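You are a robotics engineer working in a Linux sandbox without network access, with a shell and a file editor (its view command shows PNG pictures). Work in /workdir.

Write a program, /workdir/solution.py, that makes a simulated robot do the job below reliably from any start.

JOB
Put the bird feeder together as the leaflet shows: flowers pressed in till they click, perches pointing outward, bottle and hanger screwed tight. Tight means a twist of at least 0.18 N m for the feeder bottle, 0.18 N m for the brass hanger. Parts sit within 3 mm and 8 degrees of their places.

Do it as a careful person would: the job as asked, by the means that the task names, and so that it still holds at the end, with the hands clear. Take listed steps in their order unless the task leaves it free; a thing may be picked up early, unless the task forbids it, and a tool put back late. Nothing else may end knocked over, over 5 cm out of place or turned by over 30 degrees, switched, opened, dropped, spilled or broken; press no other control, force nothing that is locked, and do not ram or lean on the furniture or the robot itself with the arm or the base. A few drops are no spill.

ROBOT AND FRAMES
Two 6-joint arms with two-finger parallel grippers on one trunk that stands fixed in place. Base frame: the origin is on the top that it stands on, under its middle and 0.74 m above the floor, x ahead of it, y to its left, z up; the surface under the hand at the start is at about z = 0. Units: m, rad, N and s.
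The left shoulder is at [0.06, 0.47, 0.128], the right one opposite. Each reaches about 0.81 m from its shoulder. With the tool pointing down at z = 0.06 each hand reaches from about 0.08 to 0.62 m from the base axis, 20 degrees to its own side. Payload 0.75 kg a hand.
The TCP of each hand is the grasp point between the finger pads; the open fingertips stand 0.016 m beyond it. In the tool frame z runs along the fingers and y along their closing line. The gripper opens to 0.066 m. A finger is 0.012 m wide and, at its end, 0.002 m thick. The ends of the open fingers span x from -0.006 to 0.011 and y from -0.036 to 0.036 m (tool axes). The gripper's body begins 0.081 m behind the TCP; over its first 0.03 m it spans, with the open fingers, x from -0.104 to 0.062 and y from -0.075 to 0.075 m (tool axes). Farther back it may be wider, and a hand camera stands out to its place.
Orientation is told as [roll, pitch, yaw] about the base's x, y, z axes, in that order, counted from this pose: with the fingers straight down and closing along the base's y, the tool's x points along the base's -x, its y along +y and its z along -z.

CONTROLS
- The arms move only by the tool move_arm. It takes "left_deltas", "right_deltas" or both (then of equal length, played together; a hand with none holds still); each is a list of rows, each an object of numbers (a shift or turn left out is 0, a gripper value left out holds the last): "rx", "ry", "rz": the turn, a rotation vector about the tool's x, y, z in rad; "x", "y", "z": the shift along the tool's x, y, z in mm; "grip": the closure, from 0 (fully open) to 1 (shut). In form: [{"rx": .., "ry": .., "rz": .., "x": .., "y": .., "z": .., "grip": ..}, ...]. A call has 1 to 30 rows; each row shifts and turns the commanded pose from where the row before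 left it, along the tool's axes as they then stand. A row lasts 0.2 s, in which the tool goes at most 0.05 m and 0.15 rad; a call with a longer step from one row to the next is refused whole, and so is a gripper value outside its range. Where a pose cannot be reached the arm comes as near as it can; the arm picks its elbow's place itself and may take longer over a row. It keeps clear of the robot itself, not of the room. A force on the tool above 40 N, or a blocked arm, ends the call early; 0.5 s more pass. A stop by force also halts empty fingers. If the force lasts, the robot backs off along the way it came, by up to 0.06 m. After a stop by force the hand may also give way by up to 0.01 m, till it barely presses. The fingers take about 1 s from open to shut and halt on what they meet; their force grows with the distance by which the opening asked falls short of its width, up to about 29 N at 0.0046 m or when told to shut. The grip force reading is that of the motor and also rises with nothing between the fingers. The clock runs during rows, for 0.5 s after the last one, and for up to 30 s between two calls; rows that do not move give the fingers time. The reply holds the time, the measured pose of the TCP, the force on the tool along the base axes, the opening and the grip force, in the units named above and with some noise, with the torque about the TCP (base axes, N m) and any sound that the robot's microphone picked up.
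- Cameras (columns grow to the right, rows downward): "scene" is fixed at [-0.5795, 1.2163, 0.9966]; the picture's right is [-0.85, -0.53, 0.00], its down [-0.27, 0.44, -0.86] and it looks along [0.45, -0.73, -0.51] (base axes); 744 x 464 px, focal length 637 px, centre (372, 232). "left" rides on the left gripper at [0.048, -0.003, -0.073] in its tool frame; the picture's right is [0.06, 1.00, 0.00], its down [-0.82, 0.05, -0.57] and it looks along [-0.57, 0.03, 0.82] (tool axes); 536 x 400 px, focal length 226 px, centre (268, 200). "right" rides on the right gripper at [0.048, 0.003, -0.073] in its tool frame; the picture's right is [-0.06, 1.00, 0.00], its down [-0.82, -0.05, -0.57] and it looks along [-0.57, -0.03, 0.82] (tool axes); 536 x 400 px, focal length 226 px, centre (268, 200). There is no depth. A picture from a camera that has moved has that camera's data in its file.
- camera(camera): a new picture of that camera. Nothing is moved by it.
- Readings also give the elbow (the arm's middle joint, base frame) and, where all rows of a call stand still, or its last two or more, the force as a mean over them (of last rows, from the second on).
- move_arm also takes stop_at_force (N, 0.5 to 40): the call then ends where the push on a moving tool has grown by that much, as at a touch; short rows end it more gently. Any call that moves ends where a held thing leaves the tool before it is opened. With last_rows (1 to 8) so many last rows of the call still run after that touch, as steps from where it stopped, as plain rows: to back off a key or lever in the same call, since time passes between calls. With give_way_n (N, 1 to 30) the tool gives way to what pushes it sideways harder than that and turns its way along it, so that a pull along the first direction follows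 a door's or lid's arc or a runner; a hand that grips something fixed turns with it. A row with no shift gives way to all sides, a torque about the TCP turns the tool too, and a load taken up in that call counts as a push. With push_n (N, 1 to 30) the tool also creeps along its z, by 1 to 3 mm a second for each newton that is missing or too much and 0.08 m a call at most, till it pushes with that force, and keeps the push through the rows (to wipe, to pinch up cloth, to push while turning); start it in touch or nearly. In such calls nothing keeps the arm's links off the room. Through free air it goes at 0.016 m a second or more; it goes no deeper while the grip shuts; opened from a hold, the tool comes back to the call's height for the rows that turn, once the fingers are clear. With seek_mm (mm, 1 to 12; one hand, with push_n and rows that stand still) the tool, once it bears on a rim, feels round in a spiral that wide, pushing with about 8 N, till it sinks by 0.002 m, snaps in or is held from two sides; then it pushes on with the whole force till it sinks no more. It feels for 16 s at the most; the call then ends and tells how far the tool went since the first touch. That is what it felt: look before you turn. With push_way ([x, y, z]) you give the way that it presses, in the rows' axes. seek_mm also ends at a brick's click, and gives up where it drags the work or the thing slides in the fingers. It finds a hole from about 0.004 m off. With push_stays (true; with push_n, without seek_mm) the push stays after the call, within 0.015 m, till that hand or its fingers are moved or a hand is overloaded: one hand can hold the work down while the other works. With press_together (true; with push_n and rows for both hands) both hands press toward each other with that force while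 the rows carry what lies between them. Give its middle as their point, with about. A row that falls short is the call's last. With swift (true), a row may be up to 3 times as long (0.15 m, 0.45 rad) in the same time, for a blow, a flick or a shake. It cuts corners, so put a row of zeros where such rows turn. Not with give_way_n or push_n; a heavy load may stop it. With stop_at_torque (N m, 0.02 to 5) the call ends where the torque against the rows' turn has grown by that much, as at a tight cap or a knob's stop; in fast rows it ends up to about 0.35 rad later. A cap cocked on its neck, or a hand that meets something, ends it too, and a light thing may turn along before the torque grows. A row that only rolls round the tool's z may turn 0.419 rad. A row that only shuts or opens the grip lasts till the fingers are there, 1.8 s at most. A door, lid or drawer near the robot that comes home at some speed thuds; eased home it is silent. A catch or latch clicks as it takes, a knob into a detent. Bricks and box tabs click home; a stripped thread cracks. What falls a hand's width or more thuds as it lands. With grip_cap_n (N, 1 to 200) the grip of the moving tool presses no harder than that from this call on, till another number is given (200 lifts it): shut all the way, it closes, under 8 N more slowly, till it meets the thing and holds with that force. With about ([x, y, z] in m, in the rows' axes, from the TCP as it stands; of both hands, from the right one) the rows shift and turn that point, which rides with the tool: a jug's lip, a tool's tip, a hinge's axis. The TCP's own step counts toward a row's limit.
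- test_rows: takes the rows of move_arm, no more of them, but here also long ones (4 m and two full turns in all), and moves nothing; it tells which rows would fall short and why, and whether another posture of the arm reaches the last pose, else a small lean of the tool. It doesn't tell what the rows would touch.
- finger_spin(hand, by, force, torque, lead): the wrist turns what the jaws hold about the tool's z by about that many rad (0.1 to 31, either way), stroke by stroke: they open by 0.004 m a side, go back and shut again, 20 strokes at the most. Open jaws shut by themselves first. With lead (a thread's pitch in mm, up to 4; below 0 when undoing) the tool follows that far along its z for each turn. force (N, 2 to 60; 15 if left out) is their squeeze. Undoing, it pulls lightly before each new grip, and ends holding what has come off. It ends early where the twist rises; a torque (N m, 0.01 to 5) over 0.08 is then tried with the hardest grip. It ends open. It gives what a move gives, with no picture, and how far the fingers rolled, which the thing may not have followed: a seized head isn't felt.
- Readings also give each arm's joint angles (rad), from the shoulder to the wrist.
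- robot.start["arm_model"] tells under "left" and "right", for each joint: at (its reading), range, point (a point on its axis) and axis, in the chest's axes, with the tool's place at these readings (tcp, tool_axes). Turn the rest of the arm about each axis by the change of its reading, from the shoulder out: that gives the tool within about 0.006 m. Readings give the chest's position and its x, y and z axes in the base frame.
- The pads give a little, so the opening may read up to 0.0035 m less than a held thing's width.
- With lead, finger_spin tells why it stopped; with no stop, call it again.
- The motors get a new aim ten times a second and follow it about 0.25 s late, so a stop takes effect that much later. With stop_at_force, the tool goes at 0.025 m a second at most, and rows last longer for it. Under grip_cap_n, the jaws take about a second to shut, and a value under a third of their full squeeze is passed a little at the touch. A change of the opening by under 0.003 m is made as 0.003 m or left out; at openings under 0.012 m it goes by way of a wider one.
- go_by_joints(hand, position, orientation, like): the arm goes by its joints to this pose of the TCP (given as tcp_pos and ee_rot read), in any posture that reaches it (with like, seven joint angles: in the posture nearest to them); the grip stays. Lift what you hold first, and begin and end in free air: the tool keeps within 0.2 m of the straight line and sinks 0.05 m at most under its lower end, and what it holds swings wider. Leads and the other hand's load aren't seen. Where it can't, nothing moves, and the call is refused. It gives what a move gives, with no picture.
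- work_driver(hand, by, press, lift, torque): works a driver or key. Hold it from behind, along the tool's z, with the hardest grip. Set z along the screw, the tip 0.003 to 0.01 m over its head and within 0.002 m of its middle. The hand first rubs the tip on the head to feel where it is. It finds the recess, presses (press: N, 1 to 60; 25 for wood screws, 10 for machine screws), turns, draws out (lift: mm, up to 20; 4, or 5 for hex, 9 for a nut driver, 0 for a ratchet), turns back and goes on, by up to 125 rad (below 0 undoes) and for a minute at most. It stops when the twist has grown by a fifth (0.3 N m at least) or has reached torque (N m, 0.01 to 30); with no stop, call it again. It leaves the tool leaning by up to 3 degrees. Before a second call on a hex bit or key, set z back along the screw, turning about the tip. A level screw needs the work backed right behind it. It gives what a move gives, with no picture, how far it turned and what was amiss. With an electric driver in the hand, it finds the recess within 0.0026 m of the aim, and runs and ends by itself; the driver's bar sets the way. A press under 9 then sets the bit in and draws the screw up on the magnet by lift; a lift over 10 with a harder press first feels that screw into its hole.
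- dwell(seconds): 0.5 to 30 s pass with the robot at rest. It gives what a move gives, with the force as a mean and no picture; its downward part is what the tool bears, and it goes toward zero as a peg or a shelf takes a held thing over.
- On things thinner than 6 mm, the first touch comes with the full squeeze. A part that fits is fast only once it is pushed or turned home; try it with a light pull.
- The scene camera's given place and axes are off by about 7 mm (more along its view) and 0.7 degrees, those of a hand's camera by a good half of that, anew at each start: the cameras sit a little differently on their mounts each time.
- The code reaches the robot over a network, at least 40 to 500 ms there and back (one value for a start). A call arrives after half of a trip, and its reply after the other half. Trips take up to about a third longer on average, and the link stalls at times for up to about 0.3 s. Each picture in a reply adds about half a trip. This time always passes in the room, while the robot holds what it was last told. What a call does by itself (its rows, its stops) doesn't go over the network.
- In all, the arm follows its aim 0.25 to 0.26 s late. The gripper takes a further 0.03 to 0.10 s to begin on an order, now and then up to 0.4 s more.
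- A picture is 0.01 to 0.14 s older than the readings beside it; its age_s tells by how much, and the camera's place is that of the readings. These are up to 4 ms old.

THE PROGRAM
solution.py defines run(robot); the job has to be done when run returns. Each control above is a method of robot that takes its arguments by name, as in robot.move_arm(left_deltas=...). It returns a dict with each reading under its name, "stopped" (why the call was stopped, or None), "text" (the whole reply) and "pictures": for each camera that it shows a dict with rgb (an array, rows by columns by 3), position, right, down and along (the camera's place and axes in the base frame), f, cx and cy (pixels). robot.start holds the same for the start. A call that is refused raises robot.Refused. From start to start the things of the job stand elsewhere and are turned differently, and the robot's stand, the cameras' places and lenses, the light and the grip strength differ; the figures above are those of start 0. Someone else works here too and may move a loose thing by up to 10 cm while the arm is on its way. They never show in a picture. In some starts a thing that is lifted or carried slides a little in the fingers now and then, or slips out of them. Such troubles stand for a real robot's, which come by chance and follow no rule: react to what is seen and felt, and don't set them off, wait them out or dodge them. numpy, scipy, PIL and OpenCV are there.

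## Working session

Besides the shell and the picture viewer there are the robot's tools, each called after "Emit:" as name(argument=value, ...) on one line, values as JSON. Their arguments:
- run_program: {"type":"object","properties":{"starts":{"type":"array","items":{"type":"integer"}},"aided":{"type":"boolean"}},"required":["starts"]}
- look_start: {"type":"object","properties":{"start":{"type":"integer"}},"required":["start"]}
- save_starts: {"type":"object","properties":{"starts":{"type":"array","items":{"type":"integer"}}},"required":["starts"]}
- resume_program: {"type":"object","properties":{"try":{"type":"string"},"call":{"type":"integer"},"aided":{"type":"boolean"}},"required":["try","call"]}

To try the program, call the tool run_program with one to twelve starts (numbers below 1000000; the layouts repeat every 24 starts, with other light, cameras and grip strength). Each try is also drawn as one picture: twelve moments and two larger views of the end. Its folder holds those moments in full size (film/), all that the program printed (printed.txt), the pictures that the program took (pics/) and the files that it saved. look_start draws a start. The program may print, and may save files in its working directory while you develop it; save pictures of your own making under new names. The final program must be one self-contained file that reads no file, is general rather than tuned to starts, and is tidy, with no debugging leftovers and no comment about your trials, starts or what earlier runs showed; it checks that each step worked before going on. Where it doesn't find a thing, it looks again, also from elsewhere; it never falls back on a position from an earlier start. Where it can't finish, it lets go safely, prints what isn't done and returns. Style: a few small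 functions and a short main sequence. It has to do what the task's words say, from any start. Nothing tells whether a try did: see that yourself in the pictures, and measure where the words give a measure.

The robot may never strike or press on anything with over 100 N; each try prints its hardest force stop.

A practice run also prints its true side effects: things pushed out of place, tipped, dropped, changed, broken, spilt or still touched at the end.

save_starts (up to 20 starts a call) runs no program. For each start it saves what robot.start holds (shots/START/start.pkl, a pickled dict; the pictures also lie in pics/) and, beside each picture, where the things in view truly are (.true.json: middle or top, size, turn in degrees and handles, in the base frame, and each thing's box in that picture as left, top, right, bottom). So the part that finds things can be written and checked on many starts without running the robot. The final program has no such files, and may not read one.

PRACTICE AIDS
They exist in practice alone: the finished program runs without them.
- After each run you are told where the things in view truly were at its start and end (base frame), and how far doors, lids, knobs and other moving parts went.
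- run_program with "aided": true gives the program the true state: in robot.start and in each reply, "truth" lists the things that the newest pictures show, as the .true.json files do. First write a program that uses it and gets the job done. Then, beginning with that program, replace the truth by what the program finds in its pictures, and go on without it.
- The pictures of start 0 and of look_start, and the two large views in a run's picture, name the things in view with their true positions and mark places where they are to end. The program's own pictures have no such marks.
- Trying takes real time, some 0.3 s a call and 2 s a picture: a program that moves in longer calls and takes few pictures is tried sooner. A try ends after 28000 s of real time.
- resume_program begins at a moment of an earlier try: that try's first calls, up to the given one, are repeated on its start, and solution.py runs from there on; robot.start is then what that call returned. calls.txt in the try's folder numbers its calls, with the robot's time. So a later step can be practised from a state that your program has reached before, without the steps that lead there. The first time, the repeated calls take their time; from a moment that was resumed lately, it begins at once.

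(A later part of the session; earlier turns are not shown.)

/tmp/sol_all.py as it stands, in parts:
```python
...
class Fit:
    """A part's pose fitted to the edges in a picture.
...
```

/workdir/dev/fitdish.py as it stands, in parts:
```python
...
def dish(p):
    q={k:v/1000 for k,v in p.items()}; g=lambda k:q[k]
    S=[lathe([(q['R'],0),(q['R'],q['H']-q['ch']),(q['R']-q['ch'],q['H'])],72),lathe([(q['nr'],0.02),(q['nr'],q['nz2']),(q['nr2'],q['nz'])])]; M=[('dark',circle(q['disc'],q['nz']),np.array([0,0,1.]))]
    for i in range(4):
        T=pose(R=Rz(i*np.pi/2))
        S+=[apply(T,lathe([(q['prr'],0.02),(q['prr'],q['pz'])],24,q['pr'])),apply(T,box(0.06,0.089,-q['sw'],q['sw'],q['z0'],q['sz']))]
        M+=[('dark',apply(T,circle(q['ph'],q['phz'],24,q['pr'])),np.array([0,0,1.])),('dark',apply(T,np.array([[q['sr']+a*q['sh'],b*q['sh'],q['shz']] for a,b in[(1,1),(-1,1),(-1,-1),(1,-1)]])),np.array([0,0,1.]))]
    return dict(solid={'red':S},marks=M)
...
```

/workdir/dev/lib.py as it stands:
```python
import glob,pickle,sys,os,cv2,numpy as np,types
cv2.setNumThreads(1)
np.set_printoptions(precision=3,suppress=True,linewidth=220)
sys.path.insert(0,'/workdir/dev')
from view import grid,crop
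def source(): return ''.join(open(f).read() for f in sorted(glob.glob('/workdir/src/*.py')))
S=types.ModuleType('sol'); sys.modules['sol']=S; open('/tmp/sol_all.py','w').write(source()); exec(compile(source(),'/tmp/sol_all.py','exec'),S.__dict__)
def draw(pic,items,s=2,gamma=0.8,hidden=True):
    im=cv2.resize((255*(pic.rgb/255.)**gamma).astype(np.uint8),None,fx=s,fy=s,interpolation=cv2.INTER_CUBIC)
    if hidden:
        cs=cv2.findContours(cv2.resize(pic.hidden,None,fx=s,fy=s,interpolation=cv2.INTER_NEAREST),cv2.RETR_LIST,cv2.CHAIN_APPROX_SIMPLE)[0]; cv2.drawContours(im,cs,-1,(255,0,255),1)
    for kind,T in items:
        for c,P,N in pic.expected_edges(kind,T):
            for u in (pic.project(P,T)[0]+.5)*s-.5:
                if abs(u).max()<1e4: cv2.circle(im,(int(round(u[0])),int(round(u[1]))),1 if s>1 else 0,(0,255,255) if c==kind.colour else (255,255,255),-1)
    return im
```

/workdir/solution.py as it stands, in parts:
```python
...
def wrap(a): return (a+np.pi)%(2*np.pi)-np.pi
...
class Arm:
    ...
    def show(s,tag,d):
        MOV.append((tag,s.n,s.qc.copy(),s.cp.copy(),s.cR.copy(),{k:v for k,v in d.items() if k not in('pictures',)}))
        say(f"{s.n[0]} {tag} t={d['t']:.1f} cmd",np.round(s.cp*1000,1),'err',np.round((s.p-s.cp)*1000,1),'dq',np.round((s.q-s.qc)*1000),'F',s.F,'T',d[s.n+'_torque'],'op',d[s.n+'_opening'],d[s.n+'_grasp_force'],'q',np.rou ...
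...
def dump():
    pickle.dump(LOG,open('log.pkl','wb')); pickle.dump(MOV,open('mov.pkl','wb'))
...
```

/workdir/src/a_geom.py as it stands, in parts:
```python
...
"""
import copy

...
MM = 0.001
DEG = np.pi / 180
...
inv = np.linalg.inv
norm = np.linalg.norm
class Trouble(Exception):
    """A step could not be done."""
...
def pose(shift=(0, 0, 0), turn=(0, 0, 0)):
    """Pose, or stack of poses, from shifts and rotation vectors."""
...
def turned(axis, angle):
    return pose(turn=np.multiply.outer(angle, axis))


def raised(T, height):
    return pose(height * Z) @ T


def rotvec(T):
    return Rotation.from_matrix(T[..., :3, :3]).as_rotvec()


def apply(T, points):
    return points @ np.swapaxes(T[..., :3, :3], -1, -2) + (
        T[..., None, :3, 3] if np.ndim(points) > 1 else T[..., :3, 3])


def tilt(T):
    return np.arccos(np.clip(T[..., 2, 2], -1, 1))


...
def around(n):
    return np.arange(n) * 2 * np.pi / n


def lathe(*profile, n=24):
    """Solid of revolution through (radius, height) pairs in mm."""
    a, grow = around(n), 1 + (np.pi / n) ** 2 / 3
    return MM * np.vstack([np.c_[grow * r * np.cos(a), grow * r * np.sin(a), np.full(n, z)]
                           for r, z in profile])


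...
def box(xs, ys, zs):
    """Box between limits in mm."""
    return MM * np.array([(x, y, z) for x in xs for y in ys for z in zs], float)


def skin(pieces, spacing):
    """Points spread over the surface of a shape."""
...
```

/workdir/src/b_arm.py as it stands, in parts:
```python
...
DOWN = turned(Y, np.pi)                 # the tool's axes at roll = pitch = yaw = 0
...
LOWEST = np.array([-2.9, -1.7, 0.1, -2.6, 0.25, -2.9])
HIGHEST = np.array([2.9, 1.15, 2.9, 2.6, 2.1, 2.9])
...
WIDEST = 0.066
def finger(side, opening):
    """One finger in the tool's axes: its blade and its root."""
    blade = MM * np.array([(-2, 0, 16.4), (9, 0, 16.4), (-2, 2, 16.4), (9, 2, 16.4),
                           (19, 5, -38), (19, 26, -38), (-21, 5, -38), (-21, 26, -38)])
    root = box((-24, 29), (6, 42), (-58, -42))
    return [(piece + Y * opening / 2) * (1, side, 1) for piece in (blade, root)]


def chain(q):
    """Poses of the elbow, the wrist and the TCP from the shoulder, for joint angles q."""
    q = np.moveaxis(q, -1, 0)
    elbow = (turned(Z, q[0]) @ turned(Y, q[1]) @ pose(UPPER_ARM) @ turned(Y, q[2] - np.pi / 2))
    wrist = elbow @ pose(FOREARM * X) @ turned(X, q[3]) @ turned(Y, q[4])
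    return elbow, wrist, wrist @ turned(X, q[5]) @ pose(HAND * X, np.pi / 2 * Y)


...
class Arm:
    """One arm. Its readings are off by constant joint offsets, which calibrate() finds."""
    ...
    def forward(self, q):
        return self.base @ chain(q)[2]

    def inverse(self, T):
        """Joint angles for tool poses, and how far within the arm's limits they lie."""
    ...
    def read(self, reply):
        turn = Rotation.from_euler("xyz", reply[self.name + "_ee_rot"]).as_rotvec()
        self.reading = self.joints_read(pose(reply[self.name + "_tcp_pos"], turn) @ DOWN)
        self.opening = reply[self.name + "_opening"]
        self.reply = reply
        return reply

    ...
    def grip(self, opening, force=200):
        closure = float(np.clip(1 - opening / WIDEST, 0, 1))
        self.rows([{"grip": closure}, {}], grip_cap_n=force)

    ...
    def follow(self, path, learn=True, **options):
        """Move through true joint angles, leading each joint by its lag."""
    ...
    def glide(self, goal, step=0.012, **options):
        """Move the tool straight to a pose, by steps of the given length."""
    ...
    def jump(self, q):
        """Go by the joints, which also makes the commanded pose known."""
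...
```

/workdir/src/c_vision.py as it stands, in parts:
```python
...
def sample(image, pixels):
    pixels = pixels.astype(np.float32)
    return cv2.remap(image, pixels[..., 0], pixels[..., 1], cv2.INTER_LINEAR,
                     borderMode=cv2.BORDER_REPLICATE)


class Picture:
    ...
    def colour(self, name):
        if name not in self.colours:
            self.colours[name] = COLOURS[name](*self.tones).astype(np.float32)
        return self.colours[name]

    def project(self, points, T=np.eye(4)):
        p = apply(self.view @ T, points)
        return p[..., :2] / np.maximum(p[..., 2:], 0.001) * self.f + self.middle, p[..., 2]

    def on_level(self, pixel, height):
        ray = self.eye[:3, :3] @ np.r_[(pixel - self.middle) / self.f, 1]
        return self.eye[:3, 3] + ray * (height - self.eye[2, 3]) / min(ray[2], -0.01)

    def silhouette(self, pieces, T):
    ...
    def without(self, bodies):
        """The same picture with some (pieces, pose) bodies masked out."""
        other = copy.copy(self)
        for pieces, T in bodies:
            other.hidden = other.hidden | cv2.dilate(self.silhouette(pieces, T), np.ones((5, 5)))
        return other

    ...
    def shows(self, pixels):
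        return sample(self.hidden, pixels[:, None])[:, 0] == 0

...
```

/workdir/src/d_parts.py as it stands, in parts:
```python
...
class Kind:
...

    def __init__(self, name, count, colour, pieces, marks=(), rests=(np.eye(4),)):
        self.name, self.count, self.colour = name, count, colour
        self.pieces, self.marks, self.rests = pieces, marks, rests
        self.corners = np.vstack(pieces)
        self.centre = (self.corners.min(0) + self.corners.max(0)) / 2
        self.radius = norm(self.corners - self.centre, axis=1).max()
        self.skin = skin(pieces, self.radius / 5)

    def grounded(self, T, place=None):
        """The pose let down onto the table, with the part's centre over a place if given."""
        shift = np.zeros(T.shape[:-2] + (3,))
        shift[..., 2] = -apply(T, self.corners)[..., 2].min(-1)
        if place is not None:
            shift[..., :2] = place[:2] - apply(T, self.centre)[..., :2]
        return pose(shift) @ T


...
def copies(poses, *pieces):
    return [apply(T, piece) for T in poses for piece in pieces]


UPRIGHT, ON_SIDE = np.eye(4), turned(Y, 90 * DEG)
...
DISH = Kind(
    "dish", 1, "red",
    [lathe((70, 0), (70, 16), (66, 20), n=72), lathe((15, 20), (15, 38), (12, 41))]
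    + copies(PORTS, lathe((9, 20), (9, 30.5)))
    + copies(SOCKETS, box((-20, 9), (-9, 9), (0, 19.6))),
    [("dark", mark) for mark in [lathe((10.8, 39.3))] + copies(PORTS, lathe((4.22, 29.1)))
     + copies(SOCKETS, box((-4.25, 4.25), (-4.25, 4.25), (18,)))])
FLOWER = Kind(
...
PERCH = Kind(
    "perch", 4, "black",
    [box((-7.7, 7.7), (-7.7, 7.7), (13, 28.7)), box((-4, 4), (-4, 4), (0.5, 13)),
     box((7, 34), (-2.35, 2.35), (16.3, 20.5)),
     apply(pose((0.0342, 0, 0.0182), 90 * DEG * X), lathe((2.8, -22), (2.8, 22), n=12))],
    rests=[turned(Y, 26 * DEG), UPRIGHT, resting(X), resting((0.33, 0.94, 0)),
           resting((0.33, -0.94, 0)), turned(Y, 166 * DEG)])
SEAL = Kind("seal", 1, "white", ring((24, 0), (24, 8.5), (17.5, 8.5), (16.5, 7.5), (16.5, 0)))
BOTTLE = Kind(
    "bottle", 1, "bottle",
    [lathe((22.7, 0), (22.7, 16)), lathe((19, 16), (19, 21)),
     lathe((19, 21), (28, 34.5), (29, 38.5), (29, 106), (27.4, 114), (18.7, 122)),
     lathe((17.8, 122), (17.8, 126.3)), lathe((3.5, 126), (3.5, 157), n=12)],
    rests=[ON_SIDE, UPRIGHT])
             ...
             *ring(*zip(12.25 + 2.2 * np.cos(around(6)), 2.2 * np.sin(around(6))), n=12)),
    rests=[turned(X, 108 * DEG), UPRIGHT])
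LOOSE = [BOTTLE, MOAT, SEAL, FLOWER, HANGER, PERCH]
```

View /workdir/v.png

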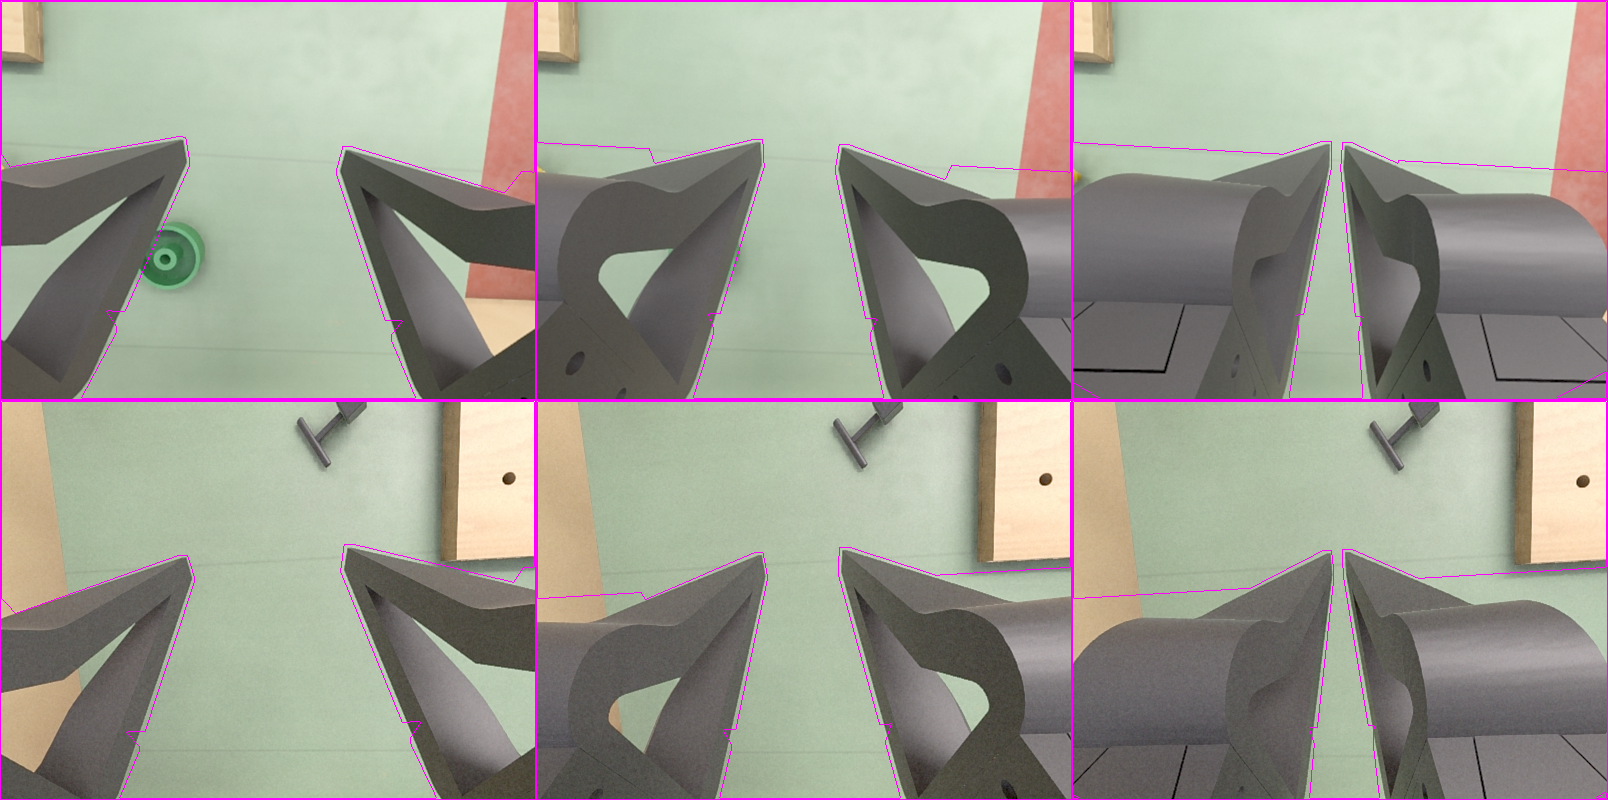

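```bash
cd /workdir/src; sed -i 's/root = box((-24, 29), (6, 42), (-58, -42))/root = box((-24, 21), (6, 42), (-58, -38))/' b_arm.py
sed -i 's/^import copy$/import copy\nimport functools/' a_geom.py
cat > e_world.py <<'E'
# ---------------------------------------------------------------- what is on the table

ON_TABLE = (4 * MM, 4 * MM, 1 * MM, 2 * DEG, 2 * DEG, 8 * DEG)
ANYWHERE = (10 * MM, 10 * MM, 10 * MM, 5 * DEG, 5 * DEG, 8 * DEG)
ROBOT = ([lathe((55, 0), (55, 45)), lathe((30, 0), (30, 600))]
         + copies(pose([(0.06, 0.47, 0), (0.06, -0.47, 0)]), lathe((108, 0), (108, 22)),
                  lathe((70, 0), (70, 170)), box((-210, 0), (-75, 75), (0, 75))))
WRIST = [box((-110, 68), (-81, 81), (-150, -75)), box((28, 72), (-26, 26), (-100, -58)),
         lathe((48, -245), (48, -150), n=8)]


@functools.lru_cache(None)
def hand_points(opening_mm):
    """Points on the hand's surface in the tool's axes; the first 16 are the blades' corners."""
    (blade, root), (blade2, root2) = (finger(side, opening_mm * MM) for side in (1, -1))
    tips = skin([blade, blade2], 4 * MM)
    return np.vstack([blade, blade2, tips[tips[:, 2] > 0],
                      skin([blade, blade2, root, root2], 13 * MM), skin(WRIST, 28 * MM)])


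class Relief:
    """The height of everything on the table, on a millimetre grid, widened by a margin."""
    CORNER = np.array([-0.25, -0.85])

    def __init__(self, pieces, margin_mm):
        heights = np.zeros((1700, 1200), np.float32)
        for piece in sorted(pieces, key=lambda piece: piece[:, 2].max()):
            cells = np.round((piece[:, :2] - self.CORNER) / MM).astype(np.int32)
            cv2.fillConvexPoly(heights, cv2.convexHull(cells), float(piece[:, 2].max()))
        size = (2 * margin_mm + 1,) * 2
        self.heights = cv2.dilate(heights, cv2.getStructuringElement(cv2.MORPH_ELLIPSE, size))

    def under(self, points):
        cells = ((points[..., :2] - self.CORNER) / MM + 0.5).astype(int)
        return self.heights[cells[..., 1].clip(0, 1699), cells[..., 0].clip(0, 1199)]

    def clearance(self, points):
        return (points[..., 2] - self.under(points)).min(-1)

    def arm_clearance(self, arm, q, points):
        """How far the forearm and some points that ride with the tool stay above things."""
        elbow, wrist, tool = (arm.base @ T for T in chain(q))
        forearm = np.linspace(elbow[..., :3, 3], wrist[..., :3, 3], 9, axis=-2)[..., 3:, :]
        forearm = np.concatenate([forearm + 0.03 * (side - Z) for side in (X, -X, Y, -Y)], -2)
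        return np.minimum(self.clearance(apply(tool, points)), self.clearance(forearm))


class Part:
    def __init__(self, kind, T, support=0):
        self.kind, self.T, self.support = kind, T, support

    @property
    def place(self):
        return apply(self.T, self.kind.centre)

    @property
    def body(self):
        return self.kind.pieces, self.T


def evidence(picture, kind, T):
    """Pixels of a part's colour within its silhouette, less the others, and all that show."""
    inside = picture.silhouette(kind.pieces, T) > picture.hidden
    return (2 * picture.colour(kind.colour)[inside] - 1).sum(), inside.sum()


def slide_onto(picture, kind, T, votes):
    """Shift a pose level with the table to where its silhouette collects the most votes."""
    mask = picture.silhouette(kind.pieces, T)
    x, y, w, h = cv2.boundingRect(mask)
    if min(w, h) < 3:
        return 0, T
    slack = int(0.5 * max(w, h))
    window = cv2.getRectSubPix(votes, (w + 2 * slack, h + 2 * slack),
                               (x + (w - 1) / 2, y + (h - 1) / 2))
    scores = cv2.matchTemplate(window, mask[y:y + h, x:x + w].astype(np.float32), cv2.TM_CCORR)
    _, score, _, best = cv2.minMaxLoc(scores)
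    centre = apply(T, kind.centre)
    pixel = picture.project(centre)[0] + best - slack
    return score, pose(picture.on_level(pixel, centre[2]) - centre) @ T


def recognise(picture, kind, place, floors=(0,), spread=ON_TABLE):
    """The best fit of a part that lies near a place, in any of its ways to lie."""
    votes = (2 * picture.colour(kind.colour) - 1) * (picture.hidden == 0)
    guesses = []
    for floor in floors:
        for rest in kind.rests:
            poses = raised(kind.grounded(kind.headings(rest) @ rest, place), floor)
            slid = [slide_onto(picture, kind, T, votes) for T in poses]
            guesses += sorted(slid, key=lambda guess: -guess[0])[:2]
    fits = []
    for score, T in sorted(guesses, key=lambda guess: -guess[0])[:5]:
        if score > 0:
            size = kind.radius * picture.f / picture.project(kind.centre, T)[1]
            fit = Fit(picture, kind, T, spread, max(size / 4, 5))
            fit.votes, fit.area = evidence(picture, kind, fit.T)
            if fit.quality > 0.4 and fit.votes > 0.3 * fit.area > 0:
                fits.append(fit)
    return max(fits, key=lambda fit: fit.votes * np.sqrt(fit.quality), default=None)


def blobs(picture, kind):
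    """Places on the table where a patch of a part's colour and rough size shows."""
    mask = ((picture.colour(kind.colour) > 0.5) > picture.hidden).astype(np.uint8)
    mask = cv2.morphologyEx(mask, cv2.MORPH_CLOSE, np.ones((3, 3)))
    _, _, stats, middles = cv2.connectedComponentsWithStats(mask)
    for area, pixel in zip(stats[1:, cv2.CC_STAT_AREA], middles[1:]):
        place = picture.on_level(pixel, 0.015)
        size = area * (picture.project(place)[1] / picture.f / kind.radius) ** 2
        if 0.2 < size < 9 and -0.1 < place[0] < 0.75 and abs(place[1]) < 0.75:
            yield place


def find_holders(pictures):
    """The wooden boards, from a map of the table pieced together from pictures."""
    x, y = np.meshgrid(np.arange(0, 0.65, 0.003), np.arange(-0.65, 0.65, 0.003))
    points = np.dstack([x, y, np.full(x.shape, 0.017)])
    votes = np.zeros(x.shape)
    for picture in pictures:
        pixels = picture.project(points)[0]
        votes += (sample(picture.colour("wood"), pixels) - 0.4) * (sample(picture.hidden, pixels) == 0)
    wood = cv2.morphologyEx((votes > 0).astype(np.uint8), cv2.MORPH_CLOSE, np.ones((5, 5)))
    n, labels = cv2.connectedComponents(cv2.morphologyEx(wood, cv2.MORPH_OPEN, np.ones((11, 11))))
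    for label in range(1, n):
        frame = cv2.minAreaRect(points[labels == label][:, :2].astype(np.float32))
        if 0.07 < min(frame[1]) and max(frame[1]) < 0.25:
            yield np.array([(x, y, z) for x, y in cv2.boxPoints(frame) for z in (0, 0.018)])


def find_leaflet(pictures):
    """The leaflet, which leans back from its lower edge, as a row of boxes."""
    x, y, yaw = np.mgrid[0.35:0.8:0.01, -0.4:0.4:0.02, -0.5:0.51:0.07].reshape(3, -1)
    poses = pose(np.c_[x, y, 0 * x], np.outer(yaw, Z))
    across = np.linspace(-0.2, 0.2, 7)
    sheet = [(0.45 * up, side, 0.89 * up) for up in (0.008, 0.025, 0.06) for side in across]
    beside = [(-gap, side, 0) for gap in (0.008, 0.025) for side in across]
    beside += [(0.45 * up, side, 0.89 * up) for up in (0.008, 0.025, 0.06) for side in (-0.225, 0.225)]
    signs = np.r_[np.ones(len(sheet)), -np.ones(len(beside))]
    votes = np.zeros(len(poses))
    for picture in pictures:
        paper = (picture.colour("white") - picture.colour("table") + 1) * (picture.hidden == 0)
        paper = paper + picture.hidden - 1
        votes += sample(paper, picture.project(np.array(sheet + beside), poses)[0]) @ signs
    steps = [box((x - 15, 215), (-225, 225), (0, min(2 * x + 30, 280))) for x in range(0, 140, 15)]
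    return copies([poses[votes.argmax()]], *steps)


class World:
    """The two arms and all that is known of the table."""

    def __init__(self, robot):
        self.robot = robot
        self.arms = [Arm(robot, "left"), Arm(robot, "right")]
        self.holders, self.leaflet = [], []
        self.dish = None
        self.loose = []     # parts on the table or in a hand
        self.fitted = []    # (kind, pose on the dish) of the parts that are in their places

    def feeder(self):
        """The parts that are on the dish."""
        return [Part(kind, self.dish.T @ T) for kind, T in self.fitted]

    def relief(self, margin_mm, *leave_out):
        parts = list(self.loose)
        if self.dish and self.dish not in leave_out:
            parts += [self.dish] + self.feeder()
        pieces = ROBOT + self.holders + self.leaflet
        for part in parts:
            if part not in leave_out:
                pieces += copies([part.T], *part.kind.pieces)
        return Relief(pieces, margin_mm)

    def wanted(self, kind):
        """How many parts of a kind are not accounted for."""
        kinds = [part.kind for part in self.loose] + [kind for kind, _ in self.fitted]
        return kind.count - kinds.count(kind)

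    def see_dish(self, picture, spread=ON_TABLE, reach=12):
        """Fit the dish where it is thought to be, or else wherever it shows."""
        others = self.feeder() + self.loose
        picture = picture.without([part.body for part in others])
        fits = [Fit(picture, DISH, self.dish.T, spread, reach)] if self.dish else []
        if not fits or fits[0].quality < 0.45:
            fits += [recognise(picture, DISH, place, spread=spread) for place in blobs(picture, DISH)]
        fits = [fit for fit in fits if fit and fit.quality >= 0.45 and fit.support > 60]
        return max(fits, key=lambda fit: fit.support, default=None)

    def track(self, picture, part):
        """Check a loose part against a picture: True if seen, False if gone, None if unclear."""
        kind = part.kind
        pixels, depth = picture.project(kind.skin, part.T)
        if depth.min() < 0.02 or picture.shows(pixels).mean() < 0.45:
            return None
        fit = Fit(picture, kind, part.T, ON_TABLE, max(0.005 * picture.f / depth.mean(), 5))
        votes, area = evidence(picture, kind, fit.T)
        if fit.quality > 0.5 and votes > 0.4 * area:
            if fit.support > 0.7 * part.support:
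                part.T, part.support = fit.T, fit.support
            return True
        inside = picture.silhouette(kind.pieces, part.T) > picture.hidden
        return False if picture.colour("table")[inside].mean() > 0.4 else None

    def search(self, picture, kind, doubted=None):
        """Fits of the parts of a kind that show in a picture and are not known yet."""
        known = [part for part in self.loose + self.feeder() if part is not doubted]
        if kind in (BOTTLE, PERCH):
            known.append(self.dish)
        picture = picture.without([part.body for part in known if part.kind in (kind, DISH)]
                                  + [(ROBOT + self.leaflet, np.eye(4))])
        relief = Relief(self.holders + copies([self.dish.T], DISH.pieces[0]), 5)
        for place in blobs(picture, kind):
            floors = {0, float(relief.under(place))}
            for _ in range(kind.count):
                fit = recognise(picture, kind, place, floors)
                if not fit:
                    break
                yield fit
                picture = picture.without([(kind.pieces, fit.T)])

    def update(self, pictures):
        """Bring the loose parts up to date with some pictures."""
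        held = [arm.held.part for arm in self.arms if arm.held]
        for picture in pictures:
            self.loose = [part for part in self.loose
                          if part in held or self.track(picture, part) is not False]
        for kind in LOOSE:
            if self.wanted(kind) > 0:
                fits = [fit for picture in pictures for fit in self.search(picture, kind)]
                for fit in sorted(fits, key=lambda fit: -fit.support * fit.quality):
                    new = Part(kind, fit.T, fit.support)
                    if self.wanted(kind) > 0 and all(
                            norm(part.place - new.place) > 0.8 * kind.radius
                            for part in self.loose if part.kind is kind):
                        self.loose.append(new)


E
cat > f_look.py <<'E'
# ---------------------------------------------------------------- moving about and looking

def riding_points(arm):
    """Points on the hand and on what it holds, in the tool's axes."""
    points = hand_points(round(arm.opening / MM))
    if arm.held:
        points = np.vstack([points, apply(arm.held.T, arm.held.part.kind.skin)])
    return points


def route(arm, relief, goal):
    """Joint path to a pose: up, across as low as is clear, and down."""
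    start, points, routes = arm.tool, riding_points(arm), []
    for level in min(start[2, 3], goal[2, 3]) + np.arange(0, 0.4, 0.02):
        legs = []
        for T in (start, goal):
            rise = max(level - T[2, 3], 0)
            lifts = np.linspace(0, rise, int(rise / 0.025 + 1.99))
            legs.append(arm.inverse(pose(np.outer(lifts, Z)) @ T)[0].clip(LOWEST - 0.1, HIGHEST + 0.08))
        n = int(np.abs(legs[1][-1] - legs[0][-1]).max() / 0.03) + 2
        across = np.linspace(legs[0][-1], legs[1][-1], n)
        clearance = relief.arm_clearance(arm, across, points).min()
        pace = 3 if arm.held else 4
        routes.append((min(clearance, 0.02), -level,
                       np.vstack([legs[0][1:], across[pace:-1:pace], legs[1][::-1]])))
        if clearance > 0.02:
            break
    return max(routes, key=lambda route: route[:2])[2]


def travel(world, arm, goal):
    """Take a hand to a pose in free air; an idle other hand in its way goes home first."""
    for other in world.arms:
        if other is not arm and not other.held and other.miss(other.home) > 0.05:
            go(world, other, other.home)
    go(world, arm, goal)


def go(world, arm, goal):
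    relief = world.relief(10, arm.held and arm.held.part)
    for _ in range(3):
        if not arm.aim_known:
            arm.jump(arm.inverse(raised(arm.tool, 0.01))[0])
        arm.trim *= 0.5
        if arm.follow(route(arm, relief, goal), learn=False):
            return
        if arm.held and arm.opening < 0.5 * arm.held.width:
            return
        arm.glide(raised(arm.tool, 0.03), learn=False)
    raise Trouble(f"the {arm.name} arm is blocked on its way")


def viewpoints(world, arm, point, distance):
    """Free tool poses from which a point shows ahead of the fingers, with their joint angles."""
    leans = pose(turn=[(0, 0, 0)] + [(lean * np.cos(a), lean * np.sin(a), 0)
                                     for lean in (15 * DEG, 30 * DEG, 45 * DEG) for a in around(8)])
    turns = (leans[:, None] @ turned(Z, around(16)) @ DOWN).reshape(-1, 4, 4)
    sight = np.array([-np.sin(16 * DEG), 0, np.cos(16 * DEG)])
    poses = pose(point) @ turns @ pose(-arm.mount[:3, 3] - distance * sight)
    q, room = arm.inverse(poses)
    slant = np.arccos(np.clip(-turns[:, 2, :3] @ sight, -1, 1))
    free = (room > 0.1) & (slant < 45 * DEG) & (np.abs(q[:, 3]) < 1.3)
    free[free] = world.relief(20).arm_clearance(arm, q[free], hand_points(66)) > 0.035
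    return poses[free], q[free], slant[free]


def look_at(world, point, distance, nth=0, arms=None):
    """A picture of a point, from the best place or from the nth of some other good ones."""
    choices = []
    for arm in arms or world.arms:
        for T, q, slant in zip(*viewpoints(world, arm, point, distance)):
            choices.append((3 * slant + 0.15 * np.abs(q - arm.q).sum(), arm, T))
    if not choices:
        raise Trouble("there is no place to look from")
    choices.sort(key=lambda choice: choice[0])
    _, arm, T = choices[11 * nth % len(choices)]
    travel(world, arm, T)
    arm.grip(WIDEST)
    return arm.picture()


def sweep(world, shift=0.0):
    """Pictures of the whole table from above."""
    pictures = []
    for arm in world.arms:
        arm.grip(WIDEST)
        side = np.sign(arm.base[1, 3]) * (0.25 + shift)
        for x, pitch in ((0.06, 0), (0.19, 0), (0.32, 0), (0.4, 8), (0.42, 24)):
            travel(world, arm, pose((x + shift, side, 0.31), -pitch * DEG * Y) @ DOWN)
            pictures.append(arm.picture())
    return pictures


def calibrate(world, pictures):
    """Find the joint offsets and camera mounts with which all pictures agree on the dish."""
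    def assume(x):
        for arm, values in zip(world.arms, x[:24].reshape(2, 12)):
            arm.offset, arm.mount = values[:6], arm.given_mount @ pose(values[6:9], values[9:])
        world.dish.T = pose(x[24:27], x[27] * Z)

    def errors(x, sightings):
        assume(x)
        rows = []
        for arm, reading, seen, weights in sightings:
            miss = inv(arm.forward(reading + arm.offset) @ arm.mount @ seen) @ world.dish.T
            row = weights @ np.r_[miss[:3, 3], rotvec(miss)]
            rows.append(row / (1 + row @ row / 25) ** 0.25)
        return np.concatenate(rows + [x / usual])

    usual = np.r_[([0.012, 0.008, 0.008, 0.05, 0.015, 0.07] + [0.003] * 3 + [0.005] * 3) * 2,
                  10, 10, 0.0005, 100]
    blur = np.diag([0.15 * MM] * 3 + [0.0015] * 3) ** 2
    x = np.r_[np.zeros(24), world.dish.T[:3, 3], np.arctan2(*world.dish.T[1::-1, 0])]
    for reach in (24, 12, 8):
        sightings = []
        for picture in pictures:
            fit = Fit(picture, DISH, world.dish.T, ANYWHERE, reach, world.dish.T)
            if fit.quality > 0.45 and fit.support > 80:
                doubt = 0.3 * inv(fit.information + np.eye(6)) + blur
                sightings.append((picture.arm, picture.reading, picture.view @ fit.T,
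                                  np.linalg.cholesky(inv(doubt)).T))
        x = least_squares(errors, x, args=(sightings,), x_scale=0.01, max_nfev=15).x
        assume(x)
        for picture in pictures:
            picture.place()
    return min(sum(sighting[0] is arm for sighting in sightings) for arm in world.arms)


def dish_views(world, arm, n):
    """Pictures of the dish from postures that differ as much as they can."""
    poses, q, _ = map(np.concatenate, zip(*[
        viewpoints(world, arm, world.dish.place, distance) for distance in (0.2, 0.25, 0.3)]))
    chosen = [np.argmin(norm(q - np.median(q, axis=0), axis=1))]
    while len(chosen) < n:
        chosen.append(norm((q[:, None] - q[chosen]) * (2, 1, 1, 1, 1.5, 0.5), axis=2).min(1).argmax())
    for i in sorted(chosen, key=lambda i: q[i, 5]):
        travel(world, arm, poses[i])
        yield arm.picture()


def survey(world):
    """Find the dish, calibrate both arms on it, and find all else."""
    for arm in world.arms:
        arm.jump(arm.inverse(arm.home)[0])
    pictures = []
    for shift in (0, 0.05, -0.04):
        pictures += sweep(world, shift)
        fits = [world.see_dish(picture, ANYWHERE) for picture in pictures]
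        if any(fits):
            break
    else:
        raise Trouble("the dish was not found")
    world.dish = Part(DISH, max(filter(None, fits), key=lambda fit: fit.support).T)
    world.leaflet = find_leaflet(pictures)
    calibrate(world, pictures)
    for n in (7, 11):
        for arm in world.arms:
            pictures += dish_views(world, arm, n)
        if calibrate(world, pictures) >= 6:
            break
    world.leaflet = find_leaflet(pictures)
    world.holders = list(find_holders(pictures))
    world.update(pictures)


E
python - <<'E'
import re
s=open('d_parts.py').read()
s=s.replace('''    def grounded(self''','''    def headings(self, rest):
        """The turns about the vertical that look different when the part lies like this."""
        if self.repeats > 1 and abs(rest[2, 2]) > 0.99:
            return turned(Z, around(48)[:max(48 // self.repeats, 1)])
        return turned(Z, around(24))

    def grounded(self''')
s=s.replace('rests=(np.eye(4),)):','rests=(np.eye(4),), repeats=99):')
s=s.replace('self.pieces, self.marks, self.rests = pieces, marks, rests','self.pieces, self.marks, self.rests, self.repeats = pieces, marks, rests, repeats')
s=s.replace("(-4.25, 4.25), (18,)))])","(-4.25, 4.25), (18,)))], repeats=4)")
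s=s.replace("turned(Y, 166 * DEG)])","turned(Y, 166 * DEG)], repeats=1)")
s=s.replace("rests=[turned(X, 108 * DEG), UPRIGHT])","rests=[turned(X, 108 * DEG), UPRIGHT], repeats=2)")
open('d_parts.py','w').write(s)
E
cd ..; cat > dev/wrap.py <<'E'


# ================= development wrapper =================
import pickle as _pk, time as _time, traceback as _tb
np.set_printoptions(precision=3, suppress=True, linewidth=250)
_OUT = open('out.txt', 'w'); _LOG = []
def say(*a): print(*a, file=_OUT, flush=True)
class _Rec:
    def __init__(s, r): s._r = r; s.start = r.start; s.Refused = r.Refused; s.t = r.start['t']
    def __getattr__(s, n):
        f = getattr(s._r, n)
        def g(**k):
            try: d = f(**k)
            except s.Refused as e:
                _LOG.append((n, k, 'refused: %s' % e)); say('#%d REFUSED' % len(_LOG), n, e); raise
            _LOG.append((n, k, d)); s.t = d.get('t', s.t)
            if d.get('stopped'): say('#%d STOP' % len(_LOG), n, d['stopped'])
            return d
        return g
def _dump(robot):
    def pack(d):
        if not isinstance(d, dict) or not d.get('pictures'): return d
        return {**d, 'pictures': {k: {**p, 'rgb': cv2.imencode('.png', np.ascontiguousarray(p['rgb']))[1]} for k, p in d['pictures'].items()}}
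    _pk.dump((pack(robot.start), [(n, k, pack(d)) for n, k, d in _LOG]), open('rec.pkl', 'wb'))
_run = globals().get('run')
def run(robot):
    r = _Rec(robot); t0 = _time.process_time()
    try: globals().get('probe', _run)(r)
    except Exception: say(_tb.format_exc()); print(_tb.format_exc()[-600:])
    finally:
        _dump(robot); print('calls', len(_LOG), 'pics', sum(c[0] == 'camera' for c in _LOG), 't', r.t, 'cpu', round(_time.process_time() - t0))
E
cat > dev/p1.py <<'E'

def probe(robot):
    w = World(robot); survey(w)
    for a in w.arms: say(a.name, a.offset*1000, (inv(a.given_mount)@a.mount)[:3,3]*1000)
    for p in [w.dish]+w.loose: say(p.kind.name, p.place*1000, tilt(p.T)/DEG, p.support)
    print([w.wanted(k) for k in LOOSE])
    # nudging trials in free air
    rng = np.random.default_rng(0)
    for a in w.arms:
        for rep in range(3):
            s = np.sign(a.base[1,3]); T = pose((rng.uniform(.2,.35), s*rng.uniform(.05,.3), 0.14), rng.uniform(-1.5,1.5)*Z)@turned(Y,rng.uniform(-.4,.1))@DOWN
            travel(w, a, T); say('travel', (a.tool-T)[:3,3]*1000)
            for dz in (0.02, 0.01, 0, 0):
                T = pose((*rng.normal(0,0.0015,2), -dz))@T
                for i in range(3):
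                    a.glide(T, 0.006 if i else 0.008); say('  ', dz, i, (a.tool-T)[:3,3]*1000, (a.q-a.inverse(T)[0])*1000, a.reply[a.name+'_ft_force'])
    # pictures of the other hand
    l, r = w.arms
    travel(w, r, pose((0.3,-0.15,0.2))@DOWN)
    for yaw in (0, 90):
        r.glide(pose((0.3,-0.15,0.2), yaw*DEG*Z)@DOWN, 0.03)
        go(w, l, pose((0.3,0.13,0.28), -85*DEG*X)@turned(Z,-90*DEG)@DOWN); l.picture()
E
cat > mk.sh <<'E'
#!/bin/bash
# mk.sh [probe...]: solution.py = sources + development wrapper
cd /workdir; cat src/*.py dev/wrap.py "$@" > solution.py; python -m py_compile solution.py
E
chmod +x mk.sh; ./mk.sh dev/p1.py
cat >> dev/lib.py <<'E'
def unpack(d):
    if isinstance(d,dict) and d.get('pictures'):
        for p in d['pictures'].values():
            if p['rgb'].ndim<3: p['rgb']=cv2.imdecode(p['rgb'],1)
    return d
def load(run):
    st,L=pickle.load(open(f'/workdir/runs/{run}/rec.pkl','rb')); return unpack(st),[(n,k,unpack(d)) for n,k,d in L]
class End(BaseException): pass
class Replay:
    class Refused(Exception): pass
    def __init__(s,run): s.start,s.L=load(run); s.i=0
    def __getattr__(s,n):
        def g(**k):
            if s.i>=len(s.L) or s.L[s.i][0]!=n: raise End(s.i)
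            d=s.L[s.i][2]; s.i+=1
            if isinstance(d,str): raise s.Refused(d)
            return d
        return g
class Dry:
    """kinematic stand-in that returns the start pictures"""
    class Refused(Exception): pass
    def __init__(s,start):
        s.start=start; s.d=dict(start,stopped=None); s.T={h:S.pose(start[h+'_tcp_pos'],S.Rotation.from_euler('xyz',start[h+'_ee_rot']).as_rotvec())@S.DOWN for h in('left','right')}; s.n=0
    def out(s):
        for h,T in s.T.items(): s.d[h+'_tcp_pos']=T[:3,3].tolist(); s.d[h+'_ee_rot']=S.Rotation.from_matrix((T@S.DOWN)[:3,:3]).as_euler('xyz').tolist()
        return dict(s.d)
    def move_arm(s,**k):
        for h in s.T:
            for r in k.get(h+'_deltas',[]):
                t=np.array([r.get(a,0) for a in 'xyz'])/1000; v=[r.get('r'+a,0) for a in 'xyz']; assert np.linalg.norm(t)<=.05 and np.linalg.norm(v)<=.15,(t,v)
                s.T[h]=s.T[h]@S.pose(t,v); s.n+=1
        return s.out()
    def go_by_joints(s,hand,position,orientation,like): s.T[hand]=S.pose(position,S.Rotation.from_euler('xyz',orientation).as_rotvec())@S.DOWN; return s.out()
    def camera(s,camera): return s.start
E
cat > /tmp/t2.py <<'E'
import sys,time; sys.path.insert(0,'/workdir/dev')
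from lib import *
from sol import *
r=Dry(pickle.load(open('shots/0/start.pkl','rb'))); w=World(r); t=time.time()
print(len(hand_points(66)))
survey(w); print(time.time()-t,r.n,w.dish.place,[(p.kind.name,p.place) for p in w.loose],w.leaflet[0][0],w.holders)
E
python /tmp/t2.py
```

```text
441
35.95420813560486 461 [ 0.391 -0.029  0.021] [('bottle', array([0.42 , 0.363, 0.028])), ('moat', array([0.403, 0.12 , 0.01 ])), ('seal', array([0.385, 0.238, 0.004])), ('flower', array([0.333, 0.305, 0.013])), ('flower', array([ 0.505, -0.241,  0.013])), ('hanger', array([ 0.486, -0.24 ,  0.01 ])), ('perch', array([ 0.271, -0.464,  0.008])), ('perch', array([0.482, 0.234, 0.014]))] [ 0.63  -0.163  0.   ] [array([[ 0.258, -0.308,  0.   ],
       [ 0.258, -0.308,  0.018],
       [ 0.402, -0.308,  0.   ],
       [ 0.402, -0.308,  0.018],
       [ 0.402, -0.14 ,  0.   ],
       [ 0.402, -0.14 ,  0.018],
       [ 0.258, -0.14 ,  0.   ],
       [ 0.258, -0.14 ,  0.018]])]
```

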